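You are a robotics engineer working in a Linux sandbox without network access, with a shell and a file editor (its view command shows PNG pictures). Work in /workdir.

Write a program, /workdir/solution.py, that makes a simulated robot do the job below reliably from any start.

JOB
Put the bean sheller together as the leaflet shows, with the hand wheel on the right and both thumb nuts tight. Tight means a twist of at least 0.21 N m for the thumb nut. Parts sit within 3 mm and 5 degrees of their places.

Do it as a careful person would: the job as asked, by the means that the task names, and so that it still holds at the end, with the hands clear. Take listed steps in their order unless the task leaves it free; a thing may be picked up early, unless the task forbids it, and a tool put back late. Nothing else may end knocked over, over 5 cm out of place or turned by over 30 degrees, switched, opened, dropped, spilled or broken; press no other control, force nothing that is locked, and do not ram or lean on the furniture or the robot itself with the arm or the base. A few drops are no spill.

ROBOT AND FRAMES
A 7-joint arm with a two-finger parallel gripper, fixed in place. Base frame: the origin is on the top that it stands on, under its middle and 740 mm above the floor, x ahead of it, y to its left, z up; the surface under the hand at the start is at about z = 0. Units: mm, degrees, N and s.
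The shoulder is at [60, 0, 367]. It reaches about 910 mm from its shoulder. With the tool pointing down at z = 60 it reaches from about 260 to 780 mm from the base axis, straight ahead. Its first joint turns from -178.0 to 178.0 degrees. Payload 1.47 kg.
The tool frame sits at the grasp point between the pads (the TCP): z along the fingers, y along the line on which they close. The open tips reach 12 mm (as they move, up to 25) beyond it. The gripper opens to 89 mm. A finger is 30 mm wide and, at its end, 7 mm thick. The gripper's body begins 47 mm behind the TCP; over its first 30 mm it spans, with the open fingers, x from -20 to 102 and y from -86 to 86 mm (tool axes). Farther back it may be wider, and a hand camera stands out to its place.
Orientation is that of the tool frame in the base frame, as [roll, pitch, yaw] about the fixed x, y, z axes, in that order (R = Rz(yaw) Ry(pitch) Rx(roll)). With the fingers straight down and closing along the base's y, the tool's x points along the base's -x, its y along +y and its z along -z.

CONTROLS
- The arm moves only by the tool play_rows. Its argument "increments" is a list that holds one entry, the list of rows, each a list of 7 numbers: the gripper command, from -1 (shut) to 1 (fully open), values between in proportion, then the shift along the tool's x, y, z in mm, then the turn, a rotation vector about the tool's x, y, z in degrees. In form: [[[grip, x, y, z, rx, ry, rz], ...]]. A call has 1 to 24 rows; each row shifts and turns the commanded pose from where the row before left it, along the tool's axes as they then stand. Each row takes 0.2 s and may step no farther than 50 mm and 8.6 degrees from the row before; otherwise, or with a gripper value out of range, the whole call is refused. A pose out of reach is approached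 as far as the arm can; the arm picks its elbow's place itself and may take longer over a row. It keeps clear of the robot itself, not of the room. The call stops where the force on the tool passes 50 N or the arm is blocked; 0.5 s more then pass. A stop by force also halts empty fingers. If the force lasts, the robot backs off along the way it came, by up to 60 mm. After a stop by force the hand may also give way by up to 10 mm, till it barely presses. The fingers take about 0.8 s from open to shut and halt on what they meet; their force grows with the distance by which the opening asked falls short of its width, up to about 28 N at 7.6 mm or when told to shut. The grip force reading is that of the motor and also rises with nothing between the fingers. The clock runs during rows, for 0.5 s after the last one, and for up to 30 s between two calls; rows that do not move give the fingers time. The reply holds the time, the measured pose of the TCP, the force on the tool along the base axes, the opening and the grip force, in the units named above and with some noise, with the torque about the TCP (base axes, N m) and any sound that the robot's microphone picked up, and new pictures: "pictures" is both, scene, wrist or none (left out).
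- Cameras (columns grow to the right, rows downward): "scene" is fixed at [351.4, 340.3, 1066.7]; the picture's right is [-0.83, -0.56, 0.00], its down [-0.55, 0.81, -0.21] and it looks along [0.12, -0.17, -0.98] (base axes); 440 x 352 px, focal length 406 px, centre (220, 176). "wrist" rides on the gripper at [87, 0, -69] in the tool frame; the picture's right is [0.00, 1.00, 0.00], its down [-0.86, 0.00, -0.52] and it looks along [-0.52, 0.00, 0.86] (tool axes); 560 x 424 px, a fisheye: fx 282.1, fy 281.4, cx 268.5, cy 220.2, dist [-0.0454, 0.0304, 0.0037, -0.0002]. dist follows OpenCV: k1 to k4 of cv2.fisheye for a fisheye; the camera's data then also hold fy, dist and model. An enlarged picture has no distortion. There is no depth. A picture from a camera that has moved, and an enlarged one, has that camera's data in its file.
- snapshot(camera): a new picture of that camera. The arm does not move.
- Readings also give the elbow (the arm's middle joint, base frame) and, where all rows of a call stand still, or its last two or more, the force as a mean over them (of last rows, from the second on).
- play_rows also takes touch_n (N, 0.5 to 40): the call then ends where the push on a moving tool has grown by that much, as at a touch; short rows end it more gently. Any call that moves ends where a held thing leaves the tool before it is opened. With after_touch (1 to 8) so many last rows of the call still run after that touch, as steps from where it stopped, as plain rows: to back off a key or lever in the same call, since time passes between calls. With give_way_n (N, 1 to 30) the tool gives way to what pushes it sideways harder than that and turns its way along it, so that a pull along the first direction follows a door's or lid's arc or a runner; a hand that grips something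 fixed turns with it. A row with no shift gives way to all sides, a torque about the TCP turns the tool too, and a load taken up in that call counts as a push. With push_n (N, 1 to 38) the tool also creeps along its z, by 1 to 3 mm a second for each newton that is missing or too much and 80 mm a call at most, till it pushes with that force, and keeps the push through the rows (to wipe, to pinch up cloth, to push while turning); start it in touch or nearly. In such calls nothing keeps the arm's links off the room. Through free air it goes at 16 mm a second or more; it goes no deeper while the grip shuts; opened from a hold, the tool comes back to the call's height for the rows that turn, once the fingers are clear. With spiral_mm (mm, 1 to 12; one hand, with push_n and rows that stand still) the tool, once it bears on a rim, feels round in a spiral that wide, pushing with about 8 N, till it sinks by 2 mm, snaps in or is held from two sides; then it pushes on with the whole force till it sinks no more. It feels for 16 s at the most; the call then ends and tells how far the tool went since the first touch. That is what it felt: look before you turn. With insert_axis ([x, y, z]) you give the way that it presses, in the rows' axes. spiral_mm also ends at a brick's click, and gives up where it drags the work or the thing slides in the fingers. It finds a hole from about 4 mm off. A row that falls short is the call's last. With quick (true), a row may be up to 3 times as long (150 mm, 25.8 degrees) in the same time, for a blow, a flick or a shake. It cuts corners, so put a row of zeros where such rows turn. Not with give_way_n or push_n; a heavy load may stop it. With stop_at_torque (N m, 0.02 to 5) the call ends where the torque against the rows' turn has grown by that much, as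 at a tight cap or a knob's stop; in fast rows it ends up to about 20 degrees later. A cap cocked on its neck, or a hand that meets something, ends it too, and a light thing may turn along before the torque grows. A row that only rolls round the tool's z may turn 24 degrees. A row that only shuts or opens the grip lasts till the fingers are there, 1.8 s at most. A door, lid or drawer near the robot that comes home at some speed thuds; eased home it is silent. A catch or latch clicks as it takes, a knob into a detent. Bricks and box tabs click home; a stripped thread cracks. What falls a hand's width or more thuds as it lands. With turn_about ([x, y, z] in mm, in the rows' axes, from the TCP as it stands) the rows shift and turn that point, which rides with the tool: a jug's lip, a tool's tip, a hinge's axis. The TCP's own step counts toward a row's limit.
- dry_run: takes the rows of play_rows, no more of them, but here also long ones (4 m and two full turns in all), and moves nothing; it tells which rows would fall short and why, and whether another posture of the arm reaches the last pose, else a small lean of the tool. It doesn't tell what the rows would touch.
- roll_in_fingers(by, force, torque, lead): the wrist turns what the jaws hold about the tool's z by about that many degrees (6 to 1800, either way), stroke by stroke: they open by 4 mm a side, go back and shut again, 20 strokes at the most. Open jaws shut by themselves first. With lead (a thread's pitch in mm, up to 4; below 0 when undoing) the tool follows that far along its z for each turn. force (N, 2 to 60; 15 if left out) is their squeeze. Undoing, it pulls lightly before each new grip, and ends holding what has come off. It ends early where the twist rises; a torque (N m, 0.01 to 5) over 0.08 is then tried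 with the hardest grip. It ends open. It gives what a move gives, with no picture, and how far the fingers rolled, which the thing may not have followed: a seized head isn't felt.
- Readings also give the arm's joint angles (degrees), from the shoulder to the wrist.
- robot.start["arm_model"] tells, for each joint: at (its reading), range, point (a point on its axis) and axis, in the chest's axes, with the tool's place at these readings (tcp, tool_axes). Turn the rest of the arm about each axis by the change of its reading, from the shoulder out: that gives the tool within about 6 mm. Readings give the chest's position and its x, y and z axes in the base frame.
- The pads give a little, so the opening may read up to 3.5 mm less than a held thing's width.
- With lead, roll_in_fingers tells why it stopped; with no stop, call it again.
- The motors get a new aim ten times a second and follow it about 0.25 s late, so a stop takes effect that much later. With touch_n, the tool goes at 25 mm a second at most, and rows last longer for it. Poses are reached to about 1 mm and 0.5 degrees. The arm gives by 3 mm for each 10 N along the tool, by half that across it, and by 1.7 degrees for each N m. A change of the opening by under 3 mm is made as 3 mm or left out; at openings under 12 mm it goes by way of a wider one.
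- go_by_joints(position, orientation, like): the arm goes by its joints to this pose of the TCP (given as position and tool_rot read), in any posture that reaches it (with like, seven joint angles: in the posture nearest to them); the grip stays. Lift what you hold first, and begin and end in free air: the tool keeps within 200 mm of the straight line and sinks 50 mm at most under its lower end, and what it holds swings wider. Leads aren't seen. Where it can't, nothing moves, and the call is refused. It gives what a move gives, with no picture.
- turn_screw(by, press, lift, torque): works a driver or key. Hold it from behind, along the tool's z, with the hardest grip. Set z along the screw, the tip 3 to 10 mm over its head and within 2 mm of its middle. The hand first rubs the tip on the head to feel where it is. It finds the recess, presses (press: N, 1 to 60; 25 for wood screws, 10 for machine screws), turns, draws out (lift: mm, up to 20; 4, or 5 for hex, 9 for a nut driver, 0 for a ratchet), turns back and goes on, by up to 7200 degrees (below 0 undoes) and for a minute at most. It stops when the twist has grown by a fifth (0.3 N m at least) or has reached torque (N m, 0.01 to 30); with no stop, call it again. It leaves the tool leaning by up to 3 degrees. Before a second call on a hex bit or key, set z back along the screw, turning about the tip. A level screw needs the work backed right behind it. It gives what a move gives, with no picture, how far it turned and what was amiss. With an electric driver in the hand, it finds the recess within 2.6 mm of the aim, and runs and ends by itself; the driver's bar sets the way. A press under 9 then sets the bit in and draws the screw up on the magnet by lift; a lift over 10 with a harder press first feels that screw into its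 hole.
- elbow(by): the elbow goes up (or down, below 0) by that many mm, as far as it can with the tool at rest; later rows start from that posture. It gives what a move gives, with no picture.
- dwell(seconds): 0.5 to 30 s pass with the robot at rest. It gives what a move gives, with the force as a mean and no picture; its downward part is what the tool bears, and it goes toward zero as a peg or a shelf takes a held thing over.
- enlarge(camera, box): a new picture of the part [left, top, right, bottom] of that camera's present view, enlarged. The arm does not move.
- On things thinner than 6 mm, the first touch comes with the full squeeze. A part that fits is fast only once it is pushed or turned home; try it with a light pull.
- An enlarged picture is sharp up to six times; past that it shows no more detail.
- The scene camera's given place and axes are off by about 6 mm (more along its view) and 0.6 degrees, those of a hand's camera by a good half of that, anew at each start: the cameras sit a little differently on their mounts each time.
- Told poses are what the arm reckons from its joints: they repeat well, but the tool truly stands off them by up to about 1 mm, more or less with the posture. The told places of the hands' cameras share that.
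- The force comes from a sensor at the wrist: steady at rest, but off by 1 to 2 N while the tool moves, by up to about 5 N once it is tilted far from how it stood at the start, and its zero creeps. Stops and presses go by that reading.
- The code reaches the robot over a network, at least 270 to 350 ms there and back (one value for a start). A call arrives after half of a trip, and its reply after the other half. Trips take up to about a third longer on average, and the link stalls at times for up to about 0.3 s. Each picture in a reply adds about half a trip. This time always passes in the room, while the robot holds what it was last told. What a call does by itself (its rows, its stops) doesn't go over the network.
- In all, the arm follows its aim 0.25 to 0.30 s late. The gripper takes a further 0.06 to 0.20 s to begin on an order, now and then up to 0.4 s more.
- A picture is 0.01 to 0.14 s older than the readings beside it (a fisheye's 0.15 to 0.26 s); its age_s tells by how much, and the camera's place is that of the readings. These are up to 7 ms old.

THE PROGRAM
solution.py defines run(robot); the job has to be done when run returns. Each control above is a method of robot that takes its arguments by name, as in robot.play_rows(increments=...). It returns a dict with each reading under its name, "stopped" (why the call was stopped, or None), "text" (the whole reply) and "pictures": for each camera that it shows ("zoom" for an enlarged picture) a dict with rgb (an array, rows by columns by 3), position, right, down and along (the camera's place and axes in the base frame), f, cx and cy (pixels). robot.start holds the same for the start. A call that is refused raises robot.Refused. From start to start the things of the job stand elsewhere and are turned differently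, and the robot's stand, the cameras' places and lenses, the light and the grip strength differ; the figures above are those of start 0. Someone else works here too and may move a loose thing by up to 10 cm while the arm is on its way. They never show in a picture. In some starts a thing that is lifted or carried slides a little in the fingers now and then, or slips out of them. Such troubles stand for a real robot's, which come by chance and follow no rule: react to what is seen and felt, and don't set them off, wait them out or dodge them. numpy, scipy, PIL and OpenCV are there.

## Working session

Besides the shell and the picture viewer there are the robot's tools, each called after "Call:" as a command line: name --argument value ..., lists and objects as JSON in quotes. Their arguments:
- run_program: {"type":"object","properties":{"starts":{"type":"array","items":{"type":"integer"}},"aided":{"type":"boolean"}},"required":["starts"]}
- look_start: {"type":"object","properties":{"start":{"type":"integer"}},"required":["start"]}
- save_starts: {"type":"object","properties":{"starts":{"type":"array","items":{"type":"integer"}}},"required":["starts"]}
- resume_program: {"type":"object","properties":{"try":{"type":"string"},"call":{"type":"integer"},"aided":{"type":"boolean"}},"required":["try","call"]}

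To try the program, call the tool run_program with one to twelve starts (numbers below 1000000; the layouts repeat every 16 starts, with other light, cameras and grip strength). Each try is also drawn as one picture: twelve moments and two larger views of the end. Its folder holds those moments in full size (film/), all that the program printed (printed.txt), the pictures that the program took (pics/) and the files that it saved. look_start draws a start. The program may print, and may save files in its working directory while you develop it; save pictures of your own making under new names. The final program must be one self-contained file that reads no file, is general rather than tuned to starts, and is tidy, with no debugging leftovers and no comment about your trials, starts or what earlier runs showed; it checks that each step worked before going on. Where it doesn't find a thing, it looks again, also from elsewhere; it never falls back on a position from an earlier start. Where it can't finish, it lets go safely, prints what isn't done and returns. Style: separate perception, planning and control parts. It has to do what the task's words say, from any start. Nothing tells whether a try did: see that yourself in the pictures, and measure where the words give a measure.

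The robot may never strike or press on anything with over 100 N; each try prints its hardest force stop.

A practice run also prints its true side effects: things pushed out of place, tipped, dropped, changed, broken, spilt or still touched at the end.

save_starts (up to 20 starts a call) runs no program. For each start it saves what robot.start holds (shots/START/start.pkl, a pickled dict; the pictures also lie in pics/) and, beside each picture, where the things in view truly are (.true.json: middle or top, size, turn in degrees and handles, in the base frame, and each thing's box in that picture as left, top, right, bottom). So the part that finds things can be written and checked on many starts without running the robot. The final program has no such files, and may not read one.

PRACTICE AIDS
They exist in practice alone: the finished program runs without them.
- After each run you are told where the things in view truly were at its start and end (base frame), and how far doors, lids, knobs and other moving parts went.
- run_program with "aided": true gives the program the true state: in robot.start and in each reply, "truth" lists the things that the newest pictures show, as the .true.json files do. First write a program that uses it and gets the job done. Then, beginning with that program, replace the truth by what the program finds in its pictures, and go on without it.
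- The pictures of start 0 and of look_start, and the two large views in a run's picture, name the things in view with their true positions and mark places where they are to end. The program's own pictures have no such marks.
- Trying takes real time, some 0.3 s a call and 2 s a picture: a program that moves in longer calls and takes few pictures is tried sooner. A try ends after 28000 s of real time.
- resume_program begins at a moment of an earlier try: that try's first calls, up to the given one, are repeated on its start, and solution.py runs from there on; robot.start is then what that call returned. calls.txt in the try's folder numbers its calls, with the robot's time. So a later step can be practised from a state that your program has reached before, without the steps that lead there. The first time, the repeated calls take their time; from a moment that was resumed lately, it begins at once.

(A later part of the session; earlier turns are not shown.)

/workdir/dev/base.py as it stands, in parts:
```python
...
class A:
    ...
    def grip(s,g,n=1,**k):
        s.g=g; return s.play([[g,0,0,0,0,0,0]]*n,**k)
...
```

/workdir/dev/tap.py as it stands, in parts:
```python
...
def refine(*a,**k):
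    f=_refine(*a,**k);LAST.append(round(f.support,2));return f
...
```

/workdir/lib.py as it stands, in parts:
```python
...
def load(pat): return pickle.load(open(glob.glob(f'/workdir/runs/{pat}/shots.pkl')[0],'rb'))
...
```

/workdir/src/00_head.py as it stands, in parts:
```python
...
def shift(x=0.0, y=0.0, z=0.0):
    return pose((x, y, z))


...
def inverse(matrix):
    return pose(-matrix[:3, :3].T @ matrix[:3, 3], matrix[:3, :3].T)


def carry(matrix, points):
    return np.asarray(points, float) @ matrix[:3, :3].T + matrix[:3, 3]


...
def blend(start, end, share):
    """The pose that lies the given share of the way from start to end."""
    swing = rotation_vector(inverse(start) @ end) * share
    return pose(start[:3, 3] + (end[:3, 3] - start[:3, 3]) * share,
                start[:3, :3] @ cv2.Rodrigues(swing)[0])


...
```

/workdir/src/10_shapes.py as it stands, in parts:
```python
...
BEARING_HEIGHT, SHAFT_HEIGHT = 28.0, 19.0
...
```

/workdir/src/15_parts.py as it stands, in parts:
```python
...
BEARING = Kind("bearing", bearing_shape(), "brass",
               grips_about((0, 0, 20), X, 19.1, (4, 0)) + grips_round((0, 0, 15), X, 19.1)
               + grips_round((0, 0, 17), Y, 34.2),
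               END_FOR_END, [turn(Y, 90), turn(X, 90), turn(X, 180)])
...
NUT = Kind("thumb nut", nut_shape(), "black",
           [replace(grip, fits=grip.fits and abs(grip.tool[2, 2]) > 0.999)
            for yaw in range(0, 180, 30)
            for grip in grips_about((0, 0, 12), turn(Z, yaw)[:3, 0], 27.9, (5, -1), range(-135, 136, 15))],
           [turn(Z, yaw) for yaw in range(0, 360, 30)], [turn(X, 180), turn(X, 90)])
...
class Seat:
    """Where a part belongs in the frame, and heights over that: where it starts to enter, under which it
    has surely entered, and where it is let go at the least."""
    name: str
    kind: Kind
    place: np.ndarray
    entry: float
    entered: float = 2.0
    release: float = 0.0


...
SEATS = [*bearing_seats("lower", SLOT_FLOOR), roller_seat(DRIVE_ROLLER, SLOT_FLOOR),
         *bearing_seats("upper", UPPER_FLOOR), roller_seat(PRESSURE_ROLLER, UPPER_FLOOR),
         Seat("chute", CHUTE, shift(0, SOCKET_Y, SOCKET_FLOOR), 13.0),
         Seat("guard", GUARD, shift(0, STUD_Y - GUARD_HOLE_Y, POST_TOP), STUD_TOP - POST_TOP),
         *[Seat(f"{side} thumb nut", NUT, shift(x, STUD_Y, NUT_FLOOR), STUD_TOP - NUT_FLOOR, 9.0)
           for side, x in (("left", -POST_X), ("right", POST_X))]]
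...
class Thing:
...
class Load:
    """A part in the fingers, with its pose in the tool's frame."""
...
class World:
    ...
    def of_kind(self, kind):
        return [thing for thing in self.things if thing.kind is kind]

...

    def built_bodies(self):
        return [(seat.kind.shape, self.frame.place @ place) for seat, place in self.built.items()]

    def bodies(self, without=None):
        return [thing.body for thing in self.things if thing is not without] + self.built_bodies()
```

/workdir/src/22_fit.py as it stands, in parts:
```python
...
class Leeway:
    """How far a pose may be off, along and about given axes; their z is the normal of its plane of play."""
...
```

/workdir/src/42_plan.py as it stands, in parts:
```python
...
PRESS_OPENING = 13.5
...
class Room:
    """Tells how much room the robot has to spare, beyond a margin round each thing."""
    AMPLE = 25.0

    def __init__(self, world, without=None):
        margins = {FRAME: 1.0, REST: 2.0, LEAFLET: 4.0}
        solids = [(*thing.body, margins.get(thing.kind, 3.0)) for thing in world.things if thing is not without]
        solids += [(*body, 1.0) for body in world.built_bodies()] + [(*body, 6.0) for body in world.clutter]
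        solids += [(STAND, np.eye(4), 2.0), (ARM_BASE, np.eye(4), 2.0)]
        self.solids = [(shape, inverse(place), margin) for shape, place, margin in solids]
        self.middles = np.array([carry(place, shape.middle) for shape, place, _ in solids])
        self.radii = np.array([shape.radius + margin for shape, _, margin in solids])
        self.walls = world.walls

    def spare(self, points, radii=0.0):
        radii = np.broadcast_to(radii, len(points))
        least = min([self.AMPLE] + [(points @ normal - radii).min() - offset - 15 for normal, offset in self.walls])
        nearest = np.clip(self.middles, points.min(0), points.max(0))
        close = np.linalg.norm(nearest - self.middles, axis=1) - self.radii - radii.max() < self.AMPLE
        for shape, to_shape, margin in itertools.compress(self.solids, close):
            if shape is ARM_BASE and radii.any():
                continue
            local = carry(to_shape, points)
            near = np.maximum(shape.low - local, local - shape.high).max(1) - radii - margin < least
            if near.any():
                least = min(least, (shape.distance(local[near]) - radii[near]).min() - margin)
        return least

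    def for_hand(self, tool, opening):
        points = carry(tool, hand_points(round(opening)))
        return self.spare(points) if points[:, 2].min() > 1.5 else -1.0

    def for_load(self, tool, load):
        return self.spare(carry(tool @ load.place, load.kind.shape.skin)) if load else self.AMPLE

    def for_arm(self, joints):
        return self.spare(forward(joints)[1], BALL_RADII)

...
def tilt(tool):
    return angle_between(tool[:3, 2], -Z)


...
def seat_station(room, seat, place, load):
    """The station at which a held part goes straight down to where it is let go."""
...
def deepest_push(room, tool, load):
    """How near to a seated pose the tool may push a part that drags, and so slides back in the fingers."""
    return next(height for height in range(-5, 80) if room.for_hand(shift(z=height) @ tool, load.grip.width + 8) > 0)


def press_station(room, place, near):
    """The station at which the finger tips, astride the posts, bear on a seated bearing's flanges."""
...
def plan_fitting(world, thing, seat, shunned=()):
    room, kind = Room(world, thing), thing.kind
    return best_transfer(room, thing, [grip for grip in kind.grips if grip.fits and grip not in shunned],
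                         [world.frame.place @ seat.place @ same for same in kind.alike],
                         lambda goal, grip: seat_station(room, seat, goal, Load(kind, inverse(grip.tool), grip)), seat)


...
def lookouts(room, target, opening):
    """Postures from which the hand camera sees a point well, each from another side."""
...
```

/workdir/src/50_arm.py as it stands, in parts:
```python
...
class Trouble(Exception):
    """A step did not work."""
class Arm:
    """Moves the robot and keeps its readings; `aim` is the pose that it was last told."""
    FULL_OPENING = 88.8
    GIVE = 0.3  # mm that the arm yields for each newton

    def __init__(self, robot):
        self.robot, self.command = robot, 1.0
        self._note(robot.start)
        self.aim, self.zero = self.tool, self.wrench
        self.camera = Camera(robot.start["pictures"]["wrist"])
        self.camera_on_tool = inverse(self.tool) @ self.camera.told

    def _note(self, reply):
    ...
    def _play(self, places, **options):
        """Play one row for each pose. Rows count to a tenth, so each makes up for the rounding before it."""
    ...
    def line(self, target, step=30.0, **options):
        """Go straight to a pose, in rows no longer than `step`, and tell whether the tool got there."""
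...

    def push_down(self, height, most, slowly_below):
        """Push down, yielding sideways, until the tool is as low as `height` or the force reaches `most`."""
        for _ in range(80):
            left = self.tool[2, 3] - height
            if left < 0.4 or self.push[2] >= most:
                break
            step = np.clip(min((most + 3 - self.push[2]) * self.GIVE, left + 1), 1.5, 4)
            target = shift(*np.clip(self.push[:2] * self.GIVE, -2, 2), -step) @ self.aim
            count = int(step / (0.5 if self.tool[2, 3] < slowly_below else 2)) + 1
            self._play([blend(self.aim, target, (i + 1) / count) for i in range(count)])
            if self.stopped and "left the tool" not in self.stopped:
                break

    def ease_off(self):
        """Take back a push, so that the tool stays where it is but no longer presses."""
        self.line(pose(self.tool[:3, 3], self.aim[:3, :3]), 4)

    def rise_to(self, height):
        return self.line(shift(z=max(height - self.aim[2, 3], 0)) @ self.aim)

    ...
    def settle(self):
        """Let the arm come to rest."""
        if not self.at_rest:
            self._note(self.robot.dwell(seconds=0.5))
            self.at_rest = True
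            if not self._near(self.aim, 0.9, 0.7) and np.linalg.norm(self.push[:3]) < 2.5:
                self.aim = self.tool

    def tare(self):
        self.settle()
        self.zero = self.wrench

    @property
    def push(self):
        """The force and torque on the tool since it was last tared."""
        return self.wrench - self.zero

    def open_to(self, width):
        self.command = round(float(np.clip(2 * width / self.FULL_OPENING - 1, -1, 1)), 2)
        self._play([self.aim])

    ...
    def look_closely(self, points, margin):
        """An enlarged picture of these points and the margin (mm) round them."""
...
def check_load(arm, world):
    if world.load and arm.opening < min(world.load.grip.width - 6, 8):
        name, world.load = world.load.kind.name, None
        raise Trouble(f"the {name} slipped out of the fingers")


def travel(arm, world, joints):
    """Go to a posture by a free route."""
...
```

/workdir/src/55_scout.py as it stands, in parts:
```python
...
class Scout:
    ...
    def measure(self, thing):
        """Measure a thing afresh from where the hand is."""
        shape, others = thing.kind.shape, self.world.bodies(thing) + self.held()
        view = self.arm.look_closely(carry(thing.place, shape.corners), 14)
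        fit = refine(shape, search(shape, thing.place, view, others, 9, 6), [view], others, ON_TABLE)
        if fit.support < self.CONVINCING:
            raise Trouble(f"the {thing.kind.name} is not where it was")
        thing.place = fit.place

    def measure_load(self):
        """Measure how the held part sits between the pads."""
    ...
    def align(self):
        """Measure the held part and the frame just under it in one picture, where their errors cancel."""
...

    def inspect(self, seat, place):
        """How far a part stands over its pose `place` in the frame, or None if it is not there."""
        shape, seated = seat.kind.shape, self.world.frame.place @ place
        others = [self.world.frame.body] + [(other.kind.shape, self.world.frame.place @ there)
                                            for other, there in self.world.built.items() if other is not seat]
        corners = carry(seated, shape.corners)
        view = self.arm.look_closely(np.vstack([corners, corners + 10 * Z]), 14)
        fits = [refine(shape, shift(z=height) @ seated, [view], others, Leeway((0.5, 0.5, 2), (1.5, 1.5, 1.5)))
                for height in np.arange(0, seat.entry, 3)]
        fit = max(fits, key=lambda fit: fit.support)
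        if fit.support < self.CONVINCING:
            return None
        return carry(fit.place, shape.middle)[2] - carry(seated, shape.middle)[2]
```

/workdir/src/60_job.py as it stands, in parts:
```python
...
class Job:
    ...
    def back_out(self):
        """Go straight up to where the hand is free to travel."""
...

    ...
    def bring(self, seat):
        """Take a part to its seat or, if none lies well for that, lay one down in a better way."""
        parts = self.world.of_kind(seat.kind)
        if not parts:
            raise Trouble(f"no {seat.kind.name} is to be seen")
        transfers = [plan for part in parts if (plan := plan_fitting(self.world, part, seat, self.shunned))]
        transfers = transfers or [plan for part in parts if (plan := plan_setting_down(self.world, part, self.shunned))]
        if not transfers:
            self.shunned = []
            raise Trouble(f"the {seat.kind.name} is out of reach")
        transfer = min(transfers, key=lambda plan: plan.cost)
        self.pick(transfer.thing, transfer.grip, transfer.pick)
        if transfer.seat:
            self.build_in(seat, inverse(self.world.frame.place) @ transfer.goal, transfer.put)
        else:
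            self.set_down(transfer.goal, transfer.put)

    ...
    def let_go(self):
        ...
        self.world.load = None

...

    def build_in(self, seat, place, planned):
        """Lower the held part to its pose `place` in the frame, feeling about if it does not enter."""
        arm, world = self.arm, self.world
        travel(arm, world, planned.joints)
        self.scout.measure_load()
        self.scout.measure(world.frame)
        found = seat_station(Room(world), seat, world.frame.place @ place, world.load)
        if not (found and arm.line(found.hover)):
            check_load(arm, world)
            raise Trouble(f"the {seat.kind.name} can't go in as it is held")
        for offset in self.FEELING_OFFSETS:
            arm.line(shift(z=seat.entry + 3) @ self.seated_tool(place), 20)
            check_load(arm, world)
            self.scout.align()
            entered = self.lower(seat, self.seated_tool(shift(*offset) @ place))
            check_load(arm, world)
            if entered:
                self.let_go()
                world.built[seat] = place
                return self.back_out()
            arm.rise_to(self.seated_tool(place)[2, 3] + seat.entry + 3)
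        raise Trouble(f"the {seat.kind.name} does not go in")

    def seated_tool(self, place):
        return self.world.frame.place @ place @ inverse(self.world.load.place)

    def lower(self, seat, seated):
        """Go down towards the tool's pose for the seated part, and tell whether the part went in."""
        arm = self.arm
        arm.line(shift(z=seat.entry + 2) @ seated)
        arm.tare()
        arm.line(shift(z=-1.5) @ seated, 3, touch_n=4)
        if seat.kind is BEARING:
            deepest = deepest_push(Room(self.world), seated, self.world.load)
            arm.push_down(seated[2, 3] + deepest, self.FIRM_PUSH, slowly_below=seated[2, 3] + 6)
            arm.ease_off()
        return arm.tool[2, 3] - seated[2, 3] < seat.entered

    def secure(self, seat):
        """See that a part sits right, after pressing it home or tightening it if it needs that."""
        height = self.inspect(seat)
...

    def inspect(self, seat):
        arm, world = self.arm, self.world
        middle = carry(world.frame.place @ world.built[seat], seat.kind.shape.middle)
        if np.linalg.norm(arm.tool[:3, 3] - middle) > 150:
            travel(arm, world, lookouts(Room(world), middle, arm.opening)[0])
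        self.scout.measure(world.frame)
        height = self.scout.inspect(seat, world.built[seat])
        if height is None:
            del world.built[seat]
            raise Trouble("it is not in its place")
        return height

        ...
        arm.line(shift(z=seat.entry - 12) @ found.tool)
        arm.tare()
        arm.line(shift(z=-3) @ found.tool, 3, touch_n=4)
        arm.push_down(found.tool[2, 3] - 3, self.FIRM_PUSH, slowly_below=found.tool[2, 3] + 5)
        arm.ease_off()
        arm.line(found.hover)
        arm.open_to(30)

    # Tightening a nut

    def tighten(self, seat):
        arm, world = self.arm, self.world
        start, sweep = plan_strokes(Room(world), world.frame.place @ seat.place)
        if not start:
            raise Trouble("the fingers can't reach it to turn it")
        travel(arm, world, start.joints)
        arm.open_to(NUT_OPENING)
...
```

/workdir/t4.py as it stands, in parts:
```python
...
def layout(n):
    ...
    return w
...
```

View /workdir/v/a.png

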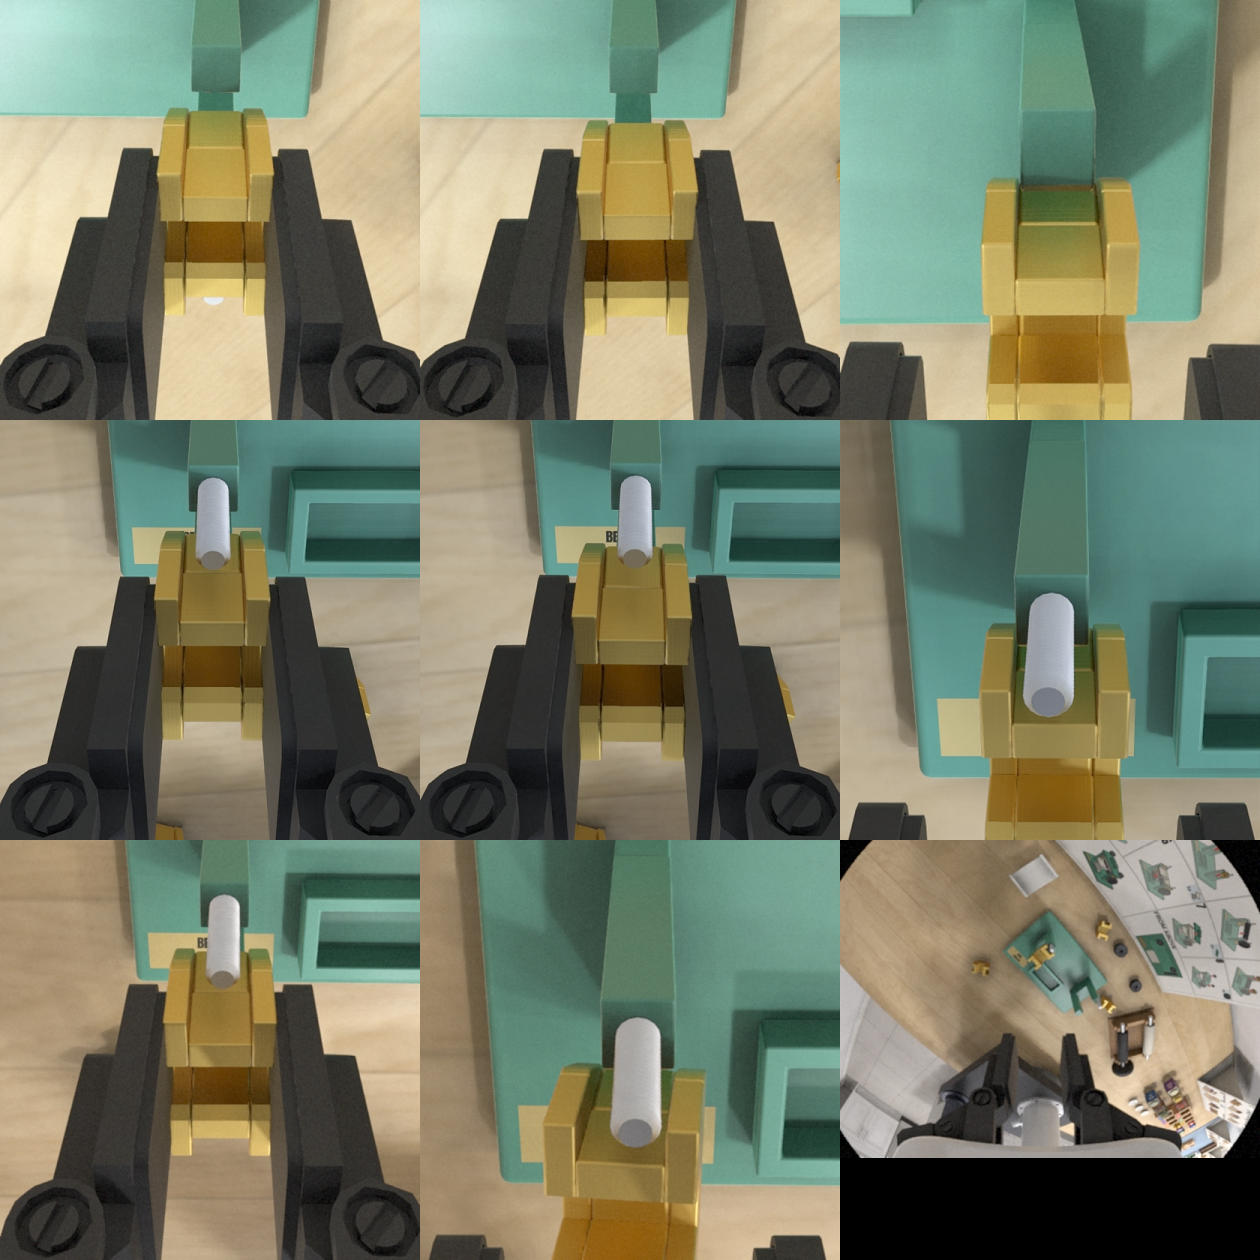

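```bash
cd /workdir && ls runs/02[0-3]*; for r in 021 022; do echo == $r; wc -l runs/$r*/log.txt; done; sed -n '1,70p' runs/021*/log.txt | cut -c1-120 | sed 's/  */ /g;s/\[ /[/g'; sed -n '/^def run/,$p' runs/021*/solution.py | cut -c1-200 | tail -30
```

```text
runs/020_start111:
calls.txt
film
film.png
log.txt
pics
printed.txt
shots.pkl
solution.py

runs/021_start111:
calls.txt
film
film.png
log.txt
printed.txt
solution.py

runs/022_start111:
calls.txt
film
film.png
log.txt
pics
printed.txt
shots.pkl
solution.py

runs/023_start111:
calls.txt
film
film.png
log.txt
pics
printed.txt
solution.py
== 021
93 runs/021_start111/log.txt
== 022
16 runs/022_start111/log.txt
offset 0 0.5
 [-0.1 0.9 55.7] [-0.1 0.2 -0.7] [-2.1 -0.7 -1. ] [-0. 0.5 -6.5]
 [0. 0.9 54.1] [0. 0.3 -0.7] [-4. 0.6 -1. ] [-0. 0.5 -8. ]
 [-0.1 0.9 52.9] [-0.1 0.6 -0.1] [2. -0.3 0. ] [-0. 0.6 -9.5]
 [-0. 1.1 52.5] [-0.4 1.4 3. ] [4. -0.6 1. ] [-0. 0.6 -11. ]
 [-0. 1.1 52.5] [-0.7 2.7 5.9] [7.1 -0.1 0. ] [-0.1 0.8 -12.5]
 [-0.1 1. 52.5] [0.2 3.6 10.5] [15.3 -5.5 -1. ] [-0.2 1.1 -14. ]
 [-0.1 1.1 52.5] [-2.1 3.4 12.8] [13.5 1.9 4. ] [-0.1 1.6 -15.5]
 [-0.1 1.1 52.5] [-2.9 5.6 18.5] [18.2 0.1 3. ] [-0.4 2. -17. ]
 [-0.1 1.1 52.5] [-1.7 5.3 20.1] [19.8 -3.1 2. ] [-0.7 2.6 -18.5]
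 [-0.2 1.1 52.5] [-2.2 7.3 25.6] [24.4 -5.9 2. ] [-0.9 3.3 -20. ]
 [-0.3 1.3 52.4] [-1.1 7.2 27.3] [19.8 -9.2 4. ] [-1.2 4.2 -21.5]
 [0. 1.4 51.2] [-1.9 5.8 28.2] [10.2 -5.7 5. ] [-1.3 5. -23. ]
 [-0.3 1.3 50.6] [-0.5 5.2 28.3] [7.5 -10.3 3. ] [-1.6 5.7 -24.5]
 [-0.2 1.1 49.4] [-2.8 3.9 29. ] [12.2 -6. 3. ] [-1.6 6.3 -26. ]
 [-0.2 1.1 49.4] [-1.6 4.5 32.2] [14.9 -8.4 3. ] [-2. 6.8 -27.5]
 [-0.3 1.2 49.3] [-0.9 5.4 36.5] [15.2 -12.5 5. ] [-2.1 7.4 -29. ]
 out [0.8 0.2 2.5] [-0.1 0.1 -1. ]
offset 1 0.5
 [1.5 1.2 55.9] [-0.1 0.1 -1. ] [-2.3 -1.7 0. ] [1. 0.5 -6.5]
 [1.7 1.1 54.7] [-0.1 0.2 -1. ] [-2.1 -0.7 -1. ] [1. 0.5 -8. ]
 [1.8 1.1 52.9] [-0.2 0. -1. ] [-1.5 -2.8 0. ] [1. 0.5 -9.5]
 [1.8 0.9 51.4] [-0.2 0. -1. ] [-0.6 -4. -1. ] [1. 0.5 -11. ]
 [1.7 1.2 50. ] [-0.3 0.4 -0.9] [0. -6.1 -1. ] [0.9 0.5 -12.5]
 [1.6 1.5 49.3] [-0.1 1.6 0.6] [2.7 -2.4 -2. ] [0.9 0.6 -14. ]
 [1.5 1.5 49.3] [1.6 4.7 6.1] [10.4 -4.7 -4. ] [0.9 0.8 -15.5]
 [1.6 1.5 49.3] [-0.7 4.6 8.5] [12.6 3.1 -2. ] [1.1 1.4 -17. ]
 [1.6 1.5 49.2] [-1.1 6.9 14. ] [16.2 6.5 -5. ] [1. 1.9 -18.5]
 [1.6 1.5 49.2] [0.1 6.7 15.9] [20. 4.9 -4. ] [0.8 2.7 -20. ]
 [1.8 1.5 49.1] [-0.8 6.1 19.8] [20.5 7.9 -4. ] [0.9 3.5 -21.5]
 [1.8 1.5 49.1] [-1.1 7.3 22.7] [19.8 10. -5. ] [0.8 4.3 -23. ]
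 [1.9 1.6 49.1] [-1.8 7. 26.9] [22.9 16.6 -5. ] [0.6 5.1 -24.5]
 [1.9 1.7 49.1] [-0.7 6.9 28.8] [22.7 15.6 -6. ] [0.4 6. -26. ]
 [1.9 1.7 49. ] [0.6 8. 33.3] [24.7 15.3 -7. ] [0.3 6.8 -27.5]
 [1.9 1.8 49. ] [-1.7 7.9 35.6] [23.7 21.6 -6. ] [0.4 7.8 -29. ]
 [1.9 1.9 49. ] [-0.5 8.8 40.3] [26. 23.2 -6. ] [0.2 8.7 -30.5]
 out [2.3 0.1 2.3] [-0.3 0.2 -1.1]
offset -1 0.5
 [-0.2 0.3 56. ] [0. 0.2 -0.8] [-3. 0.5 0. ] [-1. 0.5 -6.5]
 [-0.2 0.2 54.6] [-0.2 0.3 -0.8] [-4.4 -2.3 0. ] [-1. 0.5 -8. ]
 [-0.2 0.3 52.8] [-0.1 0.2 -0.9] [-3.4 -2.5 0. ] [-1. 0.6 -9.5]
 [-0.4 0.3 51.3] [0.1 2.1 3.2] [15.8 -2.5 1. ] [-1. 0.6 -11. ]
 [-0.4 1.1 50.2] [0.1 1.8 0.7] [1. -0.2 0. ] [-1. 0.9 -12.5]
 [-0.4 1.4 49.5] [-0.1 2. 1. ] [2.7 -2.4 1. ] [-1. 1.1 -14. ]
 [-0.3 1.5 49.2] [-2. 5. 6.2] [8.2 0.7 2. ] [-1. 1.3 -15.5]
 [-0.3 1.5 49.2] [-1.1 5. 8.8] [10.7 -2.7 1. ] [-1.3 1.9 -17. ]
 [-0.4 1.5 49.2] [-0.3 5.8 13.4] [15.9 -8.6 1. ] [-1.4 2.5 -18.5]
 [-0.4 1.6 49.2] [-2.6 5.5 15.6] [13.7 -3.2 3. ] [-1.4 3.2 -20. ]
 [-0.4 1.6 49.2] [-1.7 6.4 20.3] [16.2 -6.6 1. ] [-1.7 3.9 -21.5]
 [-0.4 1.7 49.2] [-2. 7.6 23.1] [17.2 -6.8 3. ] [-1.9 4.6 -23. ]
 [-0.4 1.7 49.2] [-3.3 7.2 27.3] [21.6 -4.4 3. ] [-2.2 5.6 -24.5]
 [-0.5 1.8 49.1] [-2.2 7.2 29.2] [20. -8.2 3. ] [-2.6 6.4 -26. ]
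 [-0.6 1.8 49.1] [-1.6 8.4 33.9] [21.3 -12.5 4. ] [-2.9 7.3 -27.5]
 [-0.7 1.9 49.1] [-2.5 6.7 35. ] [25.4 -12.1 5. ] [-3. 8.3 -29. ]
 [-0.7 1.9 49.1] [-1.6 7.6 39.6] [28.4 -12.6 3. ] [-3.3 9.1 -30.5]
 out [0.4 0.3 2.6] [-0.2 0.1 -0.9]
offset 2 0.5
 [3.4 0.5 56.3] [-0.2 0. -0.5] [-0.5 -3. 0. ] [2. 0.5 -6.5]
 [3.2 0.6 54.5] [0. 0.1 -0.9] [-1.1 -0.8 0. ] [2. 0.5 -8. ]
 [3.3 0.5 52.9] [0.2 0.5 -1.1] [-6.6 3.1 0. ] [2. 0.5 -9.5]
 [3.1 0.6 51.3] [-0.2 0.1 -0.7] [-1.5 -2.8 -1. ] [2. 0.6 -11. ]
 [3.1 1.3 50.4] [-0. 1.2 0.5] [4. -0.6 -2. ] [2. 0.6 -12.5]
 [3.1 1.6 49. ] [-0.2 2.7 2.2] [7.1 -0.1 -3. ] [2. 0.7 -14. ]
 [3.2 1.6 49. ] [-2. 4.7 6.6] [12.3 7.2 -4. ] [1.9 1.1 -15.5]
 [3.2 1.6 49. ] [-0.8 4.6 8.7] [14.2 6.9 -6. ] [1.7 1.6 -17. ]
 [3.2 1.7 49. ] [0.4 5.4 13.2] [18.2 6.2 -7. ] [1.6 2.2 -18.5]
 [3.1 1.7 49. ] [0.3 6.4 16. ] [18.5 8.2 -8. ] [1.6 2.8 -20. ]
 [3.2 1.7 49. ] [-0.9 6. 20.1] [24.2 12.4 -7. ] [1.7 3.6 -21.5]
 [3.2 1.8 49. ] [-1. 7. 22.8] [21.4 13.8 -8. ] [1.6 4.3 -23. ]
 [3.2 1.8 49. ] [-2.1 6.7 27. ] [26.2 18.1 -8. ] [1.4 5.2 -24.5]
def run(robot):
    r=robot.start;F=R.from_euler('z',99,degrees=True).as_matrix();log=open('log.txt','w')
    M=R.from_euler('xyz',r['tool_rot'],degrees=True).as_matrix()
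    p0=np.array(r['position']);aim=np.zeros(3)
    def to(q,n=1):
        nonlocal r,aim
        v=F@(q-aim)@M/n
        r=robot.play_rows(increments=[[[-1,*v.tolist(),0,0,0]]*n]);aim=q.copy()
        p=(np.array(r['position'])-p0)@F
        if r['stopped']: print(r['stopped'],file=log);aim=p.copy()
        return p,np.array(r['force'])@F,np.array(r['moment'])@F
    for dx,dy in((0,0.5),(1,0.5),(-1,.5),(2,.5),(-2,.5)):
        to(np.array([dx,dy,2.]),3);p,f,m=to(np.array([dx,dy,-5.]),3);print('offset',dx,dy,file=log)
        for i in range(22):
            p,f,m=to(aim+np.r_[f[:2]*.12,-1.5]);print('  ',p+[0,0,62.3],f,m*100,aim,file=log)
            if f[2]>36 or p[2]<-19: break
        p,f,m=to(np.array([dx,dy,2.]),12);print(' out',p,f,file=log)
    log.close()
```

```bash
cd /workdir && for n in 112 113 114 115 117 118 120 121 123 124 126; do echo -n "$n: "; awk '/SEAT/{s=$4 $5 $6} / push_down/{pd=$0} / lower (True|False)/{ if (s ~ /bearing/) {l=$0; sub(/.*lower /,"",l); sub(/\].*/,"",l); gsub(/\[/,"",l); split(l,a," "); p=pd; sub(/.*\[/,"",p); gsub(/\]/,"",p); split(p,b," "); printf "%s%s x%s y%s z%s F%s o%s | ", substr(s,1,1), substr(s,6,1), a[2],a[3],a[4],b[3],b[4]} }' runs/026_start$n/log.txt; echo; done; grep -hE "TROUBLE|MOVED|ODD|draw_up" runs/026_start{112,113,124}/log.txt | grep -v "press it\|in bring" | cut -c1-200; grep -E "inspect" runs/026_start112/log.txt | tail -9;  sed -n 3,9p runs/026_start113/log.txt | cut -c1-150
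```

```text
112: lo x0.1 y0.5 z-3.6 F44. o18.7 | rl x-0. y1.2 z-4.1 F44. o18.7 | lp x0.1 y0. z-4.9 F31. o18.7 | ru x0.2 y0.7 z1.1 F18. o18.7 | 
113: lo x0.2 y-0.2 z-5. F32. o18.9 | rl x0.1 y-0.7 z-5.1 F2. o18.9 | lp x0. y1.7 z-4.8 F25. o18.9 | 
114: lo x0.6 y0. z-4.4 F45. o18.8 | rl x0.6 y-0.3 z-1.6 F38. o18.8 | lp x0.3 y-0.3 z-4.6 F42. o18.8 | ru x0.7 y-0.2 z5. F21. o18.8 | 
115: lo x0.2 y-0.4 z-3.5 F1. o18.7 | rl x1.1 y0.3 z48.7 F45. o19.2 | rl x-0.1 y-0.8 z35.3 F43. o19.2 | 
117: lo x0.3 y0.4 z-6.2 F31. o18.8 | rl x0.1 y-0.1 z-3.4 F43. o18.8 | lp x-0.2 y-0.9 z-5.3 F30. o18.8 | ru x0.5 y1.1 z3.5 F23. o19.2 | 
118: lo x0.3 y-0.4 z-4. F48. o18.7 | rl x0.4 y1.7 z-5.9 F30. o18.7 | lp x0.4 y0.7 z-6.5 F29. o18.7 | ru x-0.2 y0.2 z5.4 F23. o18.7 | 
120: lo x-0.2 y-0.3 z-7. F31. o18.7 | rl x-0.1 y-0.4 z-5. F31. o18.7 | lp x-0.3 y1.2 z-5.6 F29. o18.7 | ru x0.4 y-0.1 z4.8 F17. o18.7 | 
121: lo x-1.3 y0.7 z48.5 F42. o19.0 | lo x-0. y3.3 z41.1 F44. o18.7 | 
123: lo x-0.7 y0.3 z48.7 F45. o19.1 | lo x0.6 y-1.9 z42.8 F43. o19.1 | 
124: lo x0.2 y-0.6 z-4.8 F44. o18.9 | rl x-0.2 y-1. z-4.5 F47. o18.9 | lp x0.1 y-0.1 z-4.7 F40. o18.9 | ru x-0.9 y1.6 z4.8 F28. o18.9 | 
126: lo x-0.5 y-1.8 z-6.4 F22. o17.3 | 
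#441 p74   draw_up 0.39 260
#459 p77  TROUBLE in pick the thumb nut slipped out of the fingers
#485 p85 MOVED {'name': 'thumb nut', 'centre': [438.0, -217.0, 9.0], 'size': [28.0, 28.0, 18.0], 'yaw': -62.0, 'tilt': 0, 'foot_top_z': [0.0, 18.0]}
#603 p96   draw_up 0.36 260
#274 p55 ODD {'name': 'roller bearing', 'centre': [304.0, 306.0, 99.0], 'size': [19.0, 34.0, 28.0], 'yaw': 111.0, 'tilt': 3, 'foot_top_z': [84.0, 113.0]}
#317 p71 ODD {'name': 'roller bearing', 'centre': [304.0, 306.0, 99.0], 'size': [19.0, 34.0, 28.0], 'yaw': 111.0, 'tilt': 3, 'foot_top_z': [84.0, 113.0]}
#360 p87 ODD {'name': 'roller bearing', 'centre': [304.0, 306.0, 99.0], 'size': [19.0, 34.0, 28.0], 'yaw': 111.0, 'tilt': 3, 'foot_top_z': [84.0, 113.0]}
#165 p29  TROUBLE in pick the fingers missed the bearing
#192 p37 MOVED {'name': 'roller bearing', 'centre': [388.0, 11.0, 14.0], 'size': [19.0, 34.0, 28.0], 'yaw': -160.0, 'tilt': 0, 'foot_top_z': [0.0, 28.0]}
#295 p57 ODD {'name': 'roller bearing', 'centre': [284.0, 57.0, 111.0], 'size': [19.0, 34.0, 28.0], 'yaw': 78.0, 'tilt': 2, 'foot_top_z': [96.0, 125.0]}
#339 p73 ODD {'name': 'roller bearing', 'centre': [284.0, 57.0, 111.0], 'size': [19.0, 34.0, 28.0], 'yaw': 78.0, 'tilt': 2, 'foot_top_z': [96.0, 125.0]}
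#383 p89 ODD {'name': 'roller bearing', 'centre': [284.0, 57.0, 111.0], 'size': [19.0, 34.0, 28.0], 'yaw': 78.0, 'tilt': 2, 'foot_top_z': [96.0, 125.0]}
#240 p40   inspect 1.7 0.85 [(87.0, 1)]
#272 p50   inspect -0.2 0.89 [(87.0, 1)]
#299 p56   inspect 1.7 0.76 [(92.0, 9)]
#327 p62   inspect 0.3 0.72 [(51.0, 0)]
#355 p68   inspect -0.4 0.71 [(119.0, 0)]
#383 p74   inspect 6.4 0.86 [(128.0, 0)]
#446 p76   inspect 0.1 0.93 [(122.0, 0)]
#548 p96   inspect 5.9 0.84 [(128.0, 0)]
#608 p98   inspect 0.0 0.81 [(122.0, 0)]
#40 p11   measure bearing [ 1.6 -1.1  0.1 -0.  -0.  -0.1] [0.84]
#46 p11   pick [327. 616.  14.] tilt 0 cost 0.1 w 19.1 19.2 [67. 50.  0. 68.  0. 63. 62.]
#50 p12   measure_load [-0.8  0.5 -1.  -0.1 -0.2  0. ] [0.83]
#51 p13   measure frame [ 0.4 -0.3  0.8 -0.2  0.   0.2] [0.7]
#51 p13  TROUBLE in bring the bearing can't go in as it is held
#79 p22   measure_load [ 0.6  0.3  0.2 -0.1 -0.2  0.1] [0.84]
#82 p23   measure_load [-0.6 -0.5  0.2  0.4  0.2  0.1] [0.85]
```

```bash
cd /workdir && cat runs/022*/log.txt | cut -c1-150 | sed 's/  */ /g;s/\[ /[/g'; sed -n 1,48p runs/023*/log.txt | cut -c1-130 | sed 's/  */ /g;s/\[ /[/g'
```

```text
0 [(0.2, 56.1, 0), (0.2, 54.2, -1), (0.2, 53.3, 1), (0.2, 53.2, 6), (0.2, 53.2, 9), (0.8, 52.8, 13)] [0.8 0.7 -9.5] rx 1.0 [[351.0, 114.0, 111.0]]
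 out [0.1 0.5 1.8] [-0.1 0.3 -0.8]
0.4 [(-0.1, 55.9, -1), (0.2, 54.6, -1), (0.1, 52.9, 0), (0.3, 52.6, 3), (0.3, 52.6, 6), (0.3, 52.6, 12)] [0.3 1. -9.7] rx 8.1 [[351.0, 113.0, 111.0
 out [0.4 0.2 2.6] [-0.1 0.1 -0.8]
0.8 [(0.5, 56.3, -1), (0.4, 55.2, -1), (0.4, 53.5, -1), (0.4, 51.9, 1), (0.4, 51.9, 6), (0.4, 51.9, 8), (0.5, 51.8, 14)] [0.5 0.6 -10.5] rx 2.5 [[
 out [1. 0.3 2.3] [-0.1 0.3 -0.9]
1.2 [(0.9, 56.2, -1), (0.9, 54.9, -1), (1.0, 53.4, -1), (0.8, 52.3, 1), (0.8, 52.3, 6), (0.8, 52.3, 8), (0.8, 52.2, 14)] [0.8 0.6 -10.1] rx 1.0 [[
 out [1.1 0.3 2.5] [0.2 -0. -1. ]
1.6 [(1.1, 56.8, -1), (1.1, 54.4, -1), (1.1, 53.2, -1), (1.0, 52.1, 0), (1.0, 52.1, 6), (1.0, 52.0, 9), (1.1, 51.9, 14)] [1.1 0.7 -10.4] rx 2.5 [[
 out [1.4 0.2 2.2] [-0. 0.4 -0.6]
2 [(1.4, 56.3, -1), (1.3, 54.8, -1), (1.3, 53.6, 0), (1.4, 52.3, 1), (1.4, 52.3, 7), (1.4, 52.3, 9), (1.3, 51.8, 13)] [1.3 0.7 -10.5] rx -2.6 [[35
 out [1.8 0.3 2.3] [-0.2 0.3 -0.8]
-0.6 [(-1.3, 56.2, -1), (-1.0, 55.0, -1), (-1.4, 53.0, 0), (-1.3, 52.5, 2), (-1.3, 52.5, 7), (-1.4, 52.5, 9), (-1.4, 52.5, 14)] [-1.4 1. -9.8] rx 8.
 out [-0.8 0.2 2.6] [0. 0.3 -1. ]
-1.2 [(-1.6, 56.5, -1), (-2.2, 55.0, -1), (-1.8, 53.1, 0), (-2.2, 52.5, 2), (-2.1, 52.5, 7), (-2.2, 52.5, 9), (-2.2, 52.5, 14)] [-2.2 1. -9.8] rx 7.
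 out [-1.9 0.7 2.1] [0.1 -0. -0.8]
 [-0.1 -0.1 -0.1 -0.1 -0.1 -0.1 -0.1 -0.1 -0.1]
 [0.1 0.1 0.1 0.1 0.1 0.1 0.1 0.1 0.1]
 [-0.5 -0.3 -0.3 -0.3 -0.3 -0.3 -0.3 -0.3 -0.3]
 [0. 0. 0. 0. 0. 0. 0. 0. 0.]
 [0.1 0.1 0.1 0.1 0.1 0.1 0.1 0.1 0.1]

 [-0.1 -0.3 -0.3 -0.3 -0.3 -0.3 -0.3 -0.3 -0.3]
 [-0.2 -0.3 -0.3 -0.3 -0.3 -0.3 -0.3 -0.3 -0.3]
 [-0.1 0. 0. 0. 0. 0. 0. 0. 0. ]
 [0.1 0. 0. 0. 0. 0. 0. 0. 0. ]
 [0.1 0.1 0.1 0.1 0.1 0.1 0.1 0.1 0.1]

 [-0.2 0.1 0.2 0.2 0.2 0.2 0.2 0.2 0.2]
 [-0.3 0.3 0.3 0.3 0.3 0.3 0.3 0.3 0.3]
 [-0.7 0. 0. 0. 0. 0. 0. 0. 0. ]
 [0.1 0. 0. 0. 0. 0. 0. 0. 0. ]
 [-0.1 -0.1 -0.1 -0.1 -0.1 -0.1 -0.1 -0.1 -0.1]

 [0.2 0.2 0.2 0.2 0.2 0.2 0.2 0.1 0.1]
 [-0.1 0. 0. 0. 0. -0.1 0. 0. 0. ]
 [-0.1 0.3 0.3 0.3 0.3 0.3 0.3 0.3 0.3]
 [0. 0. 0. 0. 0. 0. 0. 0. 0.]
 [-0.2 -0.1 -0.1 -0.1 -0.1 -0.1 -0.1 -0.1 -0.1]

 [-0.4 -0.4 -0.4 -0.4 -0.4 -0.4 -0.4 -0.5 -0.5]
 [-0.5 -0.6 -0.6 -0.6 -0.6 -0.6 -0.6 -0.6 -0.6]
 [-0.2 -0.1 -0.1 -0.1 -0.1 -0.1 -0.1 -0.1 -0.1]
 [0.2 0.2 0.2 0.2 0.2 0.2 0.2 0.2 0.2]
 [-0.1 -0.1 -0.1 -0.1 -0.1 -0.1 -0.1 -0.1 -0.1]

 [9.5 -0.8 -1. -1. -1. -1. -1. -1. -1. ]
 [0.3 -1.1 -1. -1. -1. -1. -1. -1. -1. ]
 [20.3 1.2 0.9 0.9 0.9 0.9 0.9 0.9 0.9]
 [-1.8 0. 0.1 0.1 0.1 0.1 0.1 0.1 0.1]
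 [1.9 0. -0.1 -0.1 -0.1 -0.1 -0.1 -0.1 -0.1]

clock: 94.8
position: [599.0, -1.0, 240.9]
tool_rot: [-179.9, -0.1, 150.2]
force: [-0.9, -0.8, 1.5]
mean force: [-0.98, -0.84, 1.37]
moment: [0.07, -0.03, 0.0]
grip_width: 89.5
grip_force: 0.6
joint angles: [-1.8, 18.4, 1.9, 108.0, -0.8, 53.8, -149.8]
elbow: [202.1, -3.0, 628.9]
chest position: [-0.1, 0.1, 367.0]
chest axes: [[1.0, 0.0, 0.0], [0.0, 1.0, 0.0], [0.0, 0.0, 1.0]]
```

```bash
cd /workdir && python3 - <<'EOF'
p='src/50_arm.py';s=open(p).read()
s=s.replace('''    GIVE = 0.3  # mm that the arm yields for each newton
''','''    GIVE, SIDE_GIVE = 0.3, 0.15  # mm that the arm yields for each newton, along the tool and across it
''')
a=s.index('    def push_down(self');b=s.index('    def ease_off')
s=s[:a]+'''    def home_in(self, target):
        """Go to a pose and work off what the arm misses it by."""
        self.line(target, 10)
        for _ in range(4):
            self.settle()
            if np.linalg.norm((self.tool - target)[:2, 3]) < 0.2:
                break
            self.aim = self.tool
            self._play([target])
        self.settle()
        self.aim = self.tool

    def push_on(self, step, row):
        """Push `step` mm further down in rows no longer than `row`, yielding to what pushes sideways."""
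        target, count = shift(*np.clip(self.push[:2] * self.SIDE_GIVE, -2, 2), -step) @ self.aim, int(np.ceil(step / row))
        self._play([blend(self.aim, target, (i + 1) / count) for i in range(count)])
        return not self.stopped or "left the tool" in self.stopped

    def push_down(self, height, most, slowly_below):
        """Push down until the tool is as low as `height` or the force reaches `most`."""
        for _ in range(80):
            left = self.tool[2, 3] - height
            step = np.clip(min((most + 3 - self.push[2]) * self.GIVE, left + 1), 1.5, 4)
            if left < 0.4 or self.push[2] >= most or not self.push_on(step, 0.5 if self.tool[2, 3] < slowly_below else 2):
                break

    def lever(self, point):
        """How far beside a point, on its level, the upward force on the tool bears."""
        moment = 1000 * self.push[3:] + np.cross(self.tool[:3, 3] - point, self.push[:3])
        return np.cross(Z, moment) / max(self.push[2], 1)

'''+s[b:]
s=s.replace('''    def tare(self):
        self.settle()
        self.zero = self.wrench
''','''    def tare(self, readings=1):
        self.settle()
        wrenches = [self.wrench]
        while len(wrenches) < readings:
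            self.at_rest = False
            self.settle()
            wrenches.append(self.wrench)
        self.zero = np.mean(wrenches, axis=0)
''')
open(p,'w').write(s)

p='src/15_parts.py';s=open(p).read()
s=s.replace('''    def built_bodies(self):
        return [(seat.kind.shape, self.frame.place @ place) for seat, place in self.built.items()]

    def bodies(self, without=None):
        return [thing.body for thing in self.things if thing is not without] + self.built_bodies()''','''    def built_bodies(self, without=None):
        return [(seat.kind.shape, self.frame.place @ place) for seat, place in self.built.items() if seat is not without]

    def bodies(self, without=None):
        """Shapes and poses of all things and built-in parts, but for one thing or the part in one seat."""
        return [thing.body for thing in self.things if thing is not without] + self.built_bodies(without)''')
s=s.replace('''    """Where a part belongs in the frame, and heights over that: where it starts to enter, under which it
    has surely entered, and where it is let go at the least."""''','''    """Where a part belongs in the frame, and heights over that: where it starts to enter, under which it
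    has surely entered, and to which the hand must be able to bring it."""''')
open(p,'w').write(s)

p='src/42_plan.py';s=open(p).read()
s=s.replace("for body in world.built_bodies()]","for body in world.built_bodies(without)]")
s=s.replace('''    def __init__(self, world, without=None):
        margins''','''    def __init__(self, world, without=None, grace=0.0):
        margins''')
s=s.replace("self.solids = [(shape, inverse(place), margin) for","self.solids = [(shape, inverse(place), margin - grace) for")
s=s.replace("        self.walls = world.walls\n","        self.walls = [(normal, offset + 15 - grace) for normal, offset in world.walls]\n")
s=s.replace(".min() - offset - 15 for",".min() - offset for")
s=s.replace('''    """Tells how much room the robot has to spare, beyond a margin round each thing."""''','''    """Tells how much room the robot has to spare, beyond a margin round each thing, less `grace`."""''')
open(p,'w').write(s)

p='src/55_scout.py';s=open(p).read()
a=s.index('    def inspect(self')
s=s[:a]+'''    def inspect(self, seat, place):
        """The pose of the part that is in a seat or on its way there, or None if there is none."""
        shape, seated, others = seat.kind.shape, self.world.frame.place @ place, self.world.bodies(seat)
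        corners = carry(seated, shape.corners)
        view = self.arm.look_closely(np.vstack([corners, corners + seat.entry * Z]), 12)
        fits = [refine(shape, shift(z=height) @ seated, [view], others, Leeway((0.5, 0.5, 2), (1.5, 1.5, 1.5)))
                for height in np.arange(0, seat.entry, 3)]
        fit = max(fits, key=lambda fit: fit.support)
        return fit.place if fit.support >= self.CONVINCING else None
'''
s=s.replace('''        if fit.support < self.CONVINCING:
            return self.measure_load()
        self.world.load.place = inverse(self.arm.tool) @ fit.place
''','''        if fit.support < 0.7:
            self.measure_load()
        else:
            self.world.load.place = inverse(self.arm.tool) @ fit.place
''')
open(p,'w').write(s)

p='src/60_job.py';s=open(p).read()
a=s.index('    def build_in(self');b=s.index('    # Tightening a nut')
s=s[:a]+'''    def build_in(self, seat, place, planned):
        """Lower the held part to its pose `place` in the frame, feeling about if it does not enter."""
        arm, world = self.arm, self.world
        travel(arm, world, planned.joints)
        self.scout.measure_load()
        self.scout.measure(world.frame)
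        offsets, aside = iter(self.FEELING_OFFSETS), 0.0
        for offset in offsets:
            found = seat_station(Room(world, grace=1.5), seat, world.frame.place @ place, world.load)
            if not found:
                raise Trouble(f"the {seat.kind.name} can't go in as it is held")
            if arm.aim[2, 3] > found.hover[2, 3] - 5:
                arm.line(found.hover)
            arm.line(shift(z=seat.entry + 3) @ self.seated_tool(place), 20)
            check_load(arm, world)
            self.scout.align()
            if seat.kind is BEARING:
                entered, aside = self.slide_in(seat, place, aside)
            else:
                entered = self.lower(seat, self.seated_tool(shift(*offset) @ place))
            check_load(arm, world)
            if entered:
                self.let_go()
                world.built[seat] = place
                return self.back_out()
            arm.rise_to(self.seated_tool(place)[2, 3] + seat.entry + 3)
        raise Trouble(f"the {seat.kind.name} does not go in")

    def seated_tool(self, place):
        return self.world.frame.place @ place @ inverse(self.world.load.place)

    def lower(self, seat, seated):
        """Go down towards the tool's pose for the seated part, and tell whether the part went in."""
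        arm = self.arm
        arm.home_in(shift(z=seat.entry + 2) @ seated)
        arm.line(shift(z=-1.5) @ seated, 3, touch_n=4)
        return arm.tool[2, 3] - seated[2, 3] < seat.entered

    def slide_in(self, seat, place, aside):
        """Push a bearing into its slot, `aside` mm along the frame from where the pictures put that.

        Its flanges have half a millimetre of play on the posts. One that lands on a post shows by bearing
        off the middle; the result then is False, with the offset to try next.
        """
        arm, frame = self.arm, self.world.frame.place
        seated = self.seated_tool(shift(aside) @ place)
        mouth = carry(frame @ place, seat.entry * Z)
        arm.home_in(shift(z=seat.entry - 2) @ seated)
        arm.tare(readings=3)
        for _ in range(25):
            arm.push_on(1.5, 0.5)
            lever = arm.lever(mouth) @ frame[:3, 0]
            if arm.tool[2, 3] < seated[2, 3] + seat.entry - 11:
                deepest = deepest_push(Room(self.world), seated, self.world.load)
                arm.push_down(seated[2, 3] + deepest, self.FIRM_PUSH, slowly_below=seated[2, 3] + 6)
                break
            if arm.push[2] > self.FIRM_PUSH or arm.push[2] > 13 and abs(lever) > 2.5 + 25 / arm.push[2]:
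                break
        arm.ease_off()
        return arm.tool[2, 3] - seated[2, 3] < seat.entered, aside + 0.6 * np.sign(lever)

    def secure(self, seat):
        """See that a part sits right, after pressing it home or tightening it if it needs that."""
        found, height = self.inspect(seat)
        if seat.kind is NUT and height < seat.entered:
            self.tighten(seat)
            found, height = self.inspect(seat)
        elif seat.kind is BEARING and height > 1.2:
            self.press_home(seat, height)
            found, height = self.inspect(seat)
        if height > max(seat.entered, 4):
            del self.world.built[seat]
            self.world.things.append(Thing(seat.kind, found))
        if height > 2.8:
            raise Trouble(f"it stands {height:.0f} mm too high")

    def inspect(self, seat):
        """The pose of the part in a seat, and how high it stands over its place."""
        arm, world = self.arm, self.world
        if np.linalg.norm(arm.tool[:3, 3] - (world.frame.place @ seat.place)[:3, 3]) > 170:
            travel(arm, world, lookouts(Room(world), (world.frame.place @ seat.place)[:3, 3], arm.opening)[0])
        self.scout.measure(world.frame)
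        found = self.scout.inspect(seat, world.built[seat])
        if found is None:
            del world.built[seat]
            raise Trouble("it is not in its place")
        middle = seat.kind.shape.middle
        return found, (carry(found, middle) - carry(world.frame.place @ world.built[seat], middle))[2]

    def press_home(self, seat, height):
        arm, world = self.arm, self.world
        found = press_station(Room(world, seat), world.frame.place @ world.built[seat], arm.joints)
        if not found:
            raise Trouble("the fingers can't reach it to press it")
        travel(arm, world, found.joints)
        arm.open_to(PRESS_OPENING)
        arm.home_in(shift(z=max(height, seat.entry - BEARING_HEIGHT) + 4) @ found.tool)
        arm.tare()
        arm.line(shift(z=-3) @ found.tool, 3, touch_n=4)
        arm.push_down(found.tool[2, 3] - 3, self.FIRM_PUSH, slowly_below=found.tool[2, 3] + 5)
        arm.ease_off()
        arm.open_to(PRESS_OPENING + 6)
        arm.line(found.hover)
        arm.open_to(30)

'''+s[b:]
s=s.replace('''        offsets, aside = iter(self.FEELING_OFFSETS), 0.0
        for offset in offsets:''','''        aside = 0.0
        for offset in self.FEELING_OFFSETS:''')
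s=s.replace('''        parts = self.world.of_kind(seat.kind)
        if not parts:''','''        parts, mouth = self.world.of_kind(seat.kind), carry(self.world.frame.place @ seat.place, seat.entry * Z)
        parts = [part for part in parts if np.linalg.norm(part.place[:3, 3] - mouth) < 25] or parts
        if not parts:''')
open(p,'w').write(s)
EOF
cat > q.py <<'EOF'
exec(open('t4.py').read().split("if __name__")[0])
w=layout(1);seat=SEATS[0];th=[t for t in w.of_kind(BEARING) if t.middle[1]>600][0]
p=plan_fitting(w,th,seat);w.things.remove(th);room=Room(w);print(p.cost,p.put.joints.round(),tilt(p.put.tool),room.for_hand(p.put.tool,27),room.for_hand(p.put.hover,27),room.for_arm(p.put.joints),room.for_load(p.put.hover,Load(BEARING,inverse(p.grip.tool),p.grip)))
for s in range(-5,40,3): print(s,round(room.for_hand(shift(z=s)@p.goal@p.grip.tool,27),1),end=';')
EOF
python3 q.py
```

```text
0.46622742218265745 [ 51.   0.   0. 144.   0.  36.  30.] 0.0 7.6000000000000085 25.0 25.0 12.478155483036218
-5 1.3;-2 4.3;1 7.3;4 7.6;7 7.6;10 7.6;13 7.6;16 7.6;19 7.6;22 7.6;25 7.6;28 7.6;31 7.6;34 7.6;37 7.6;
```

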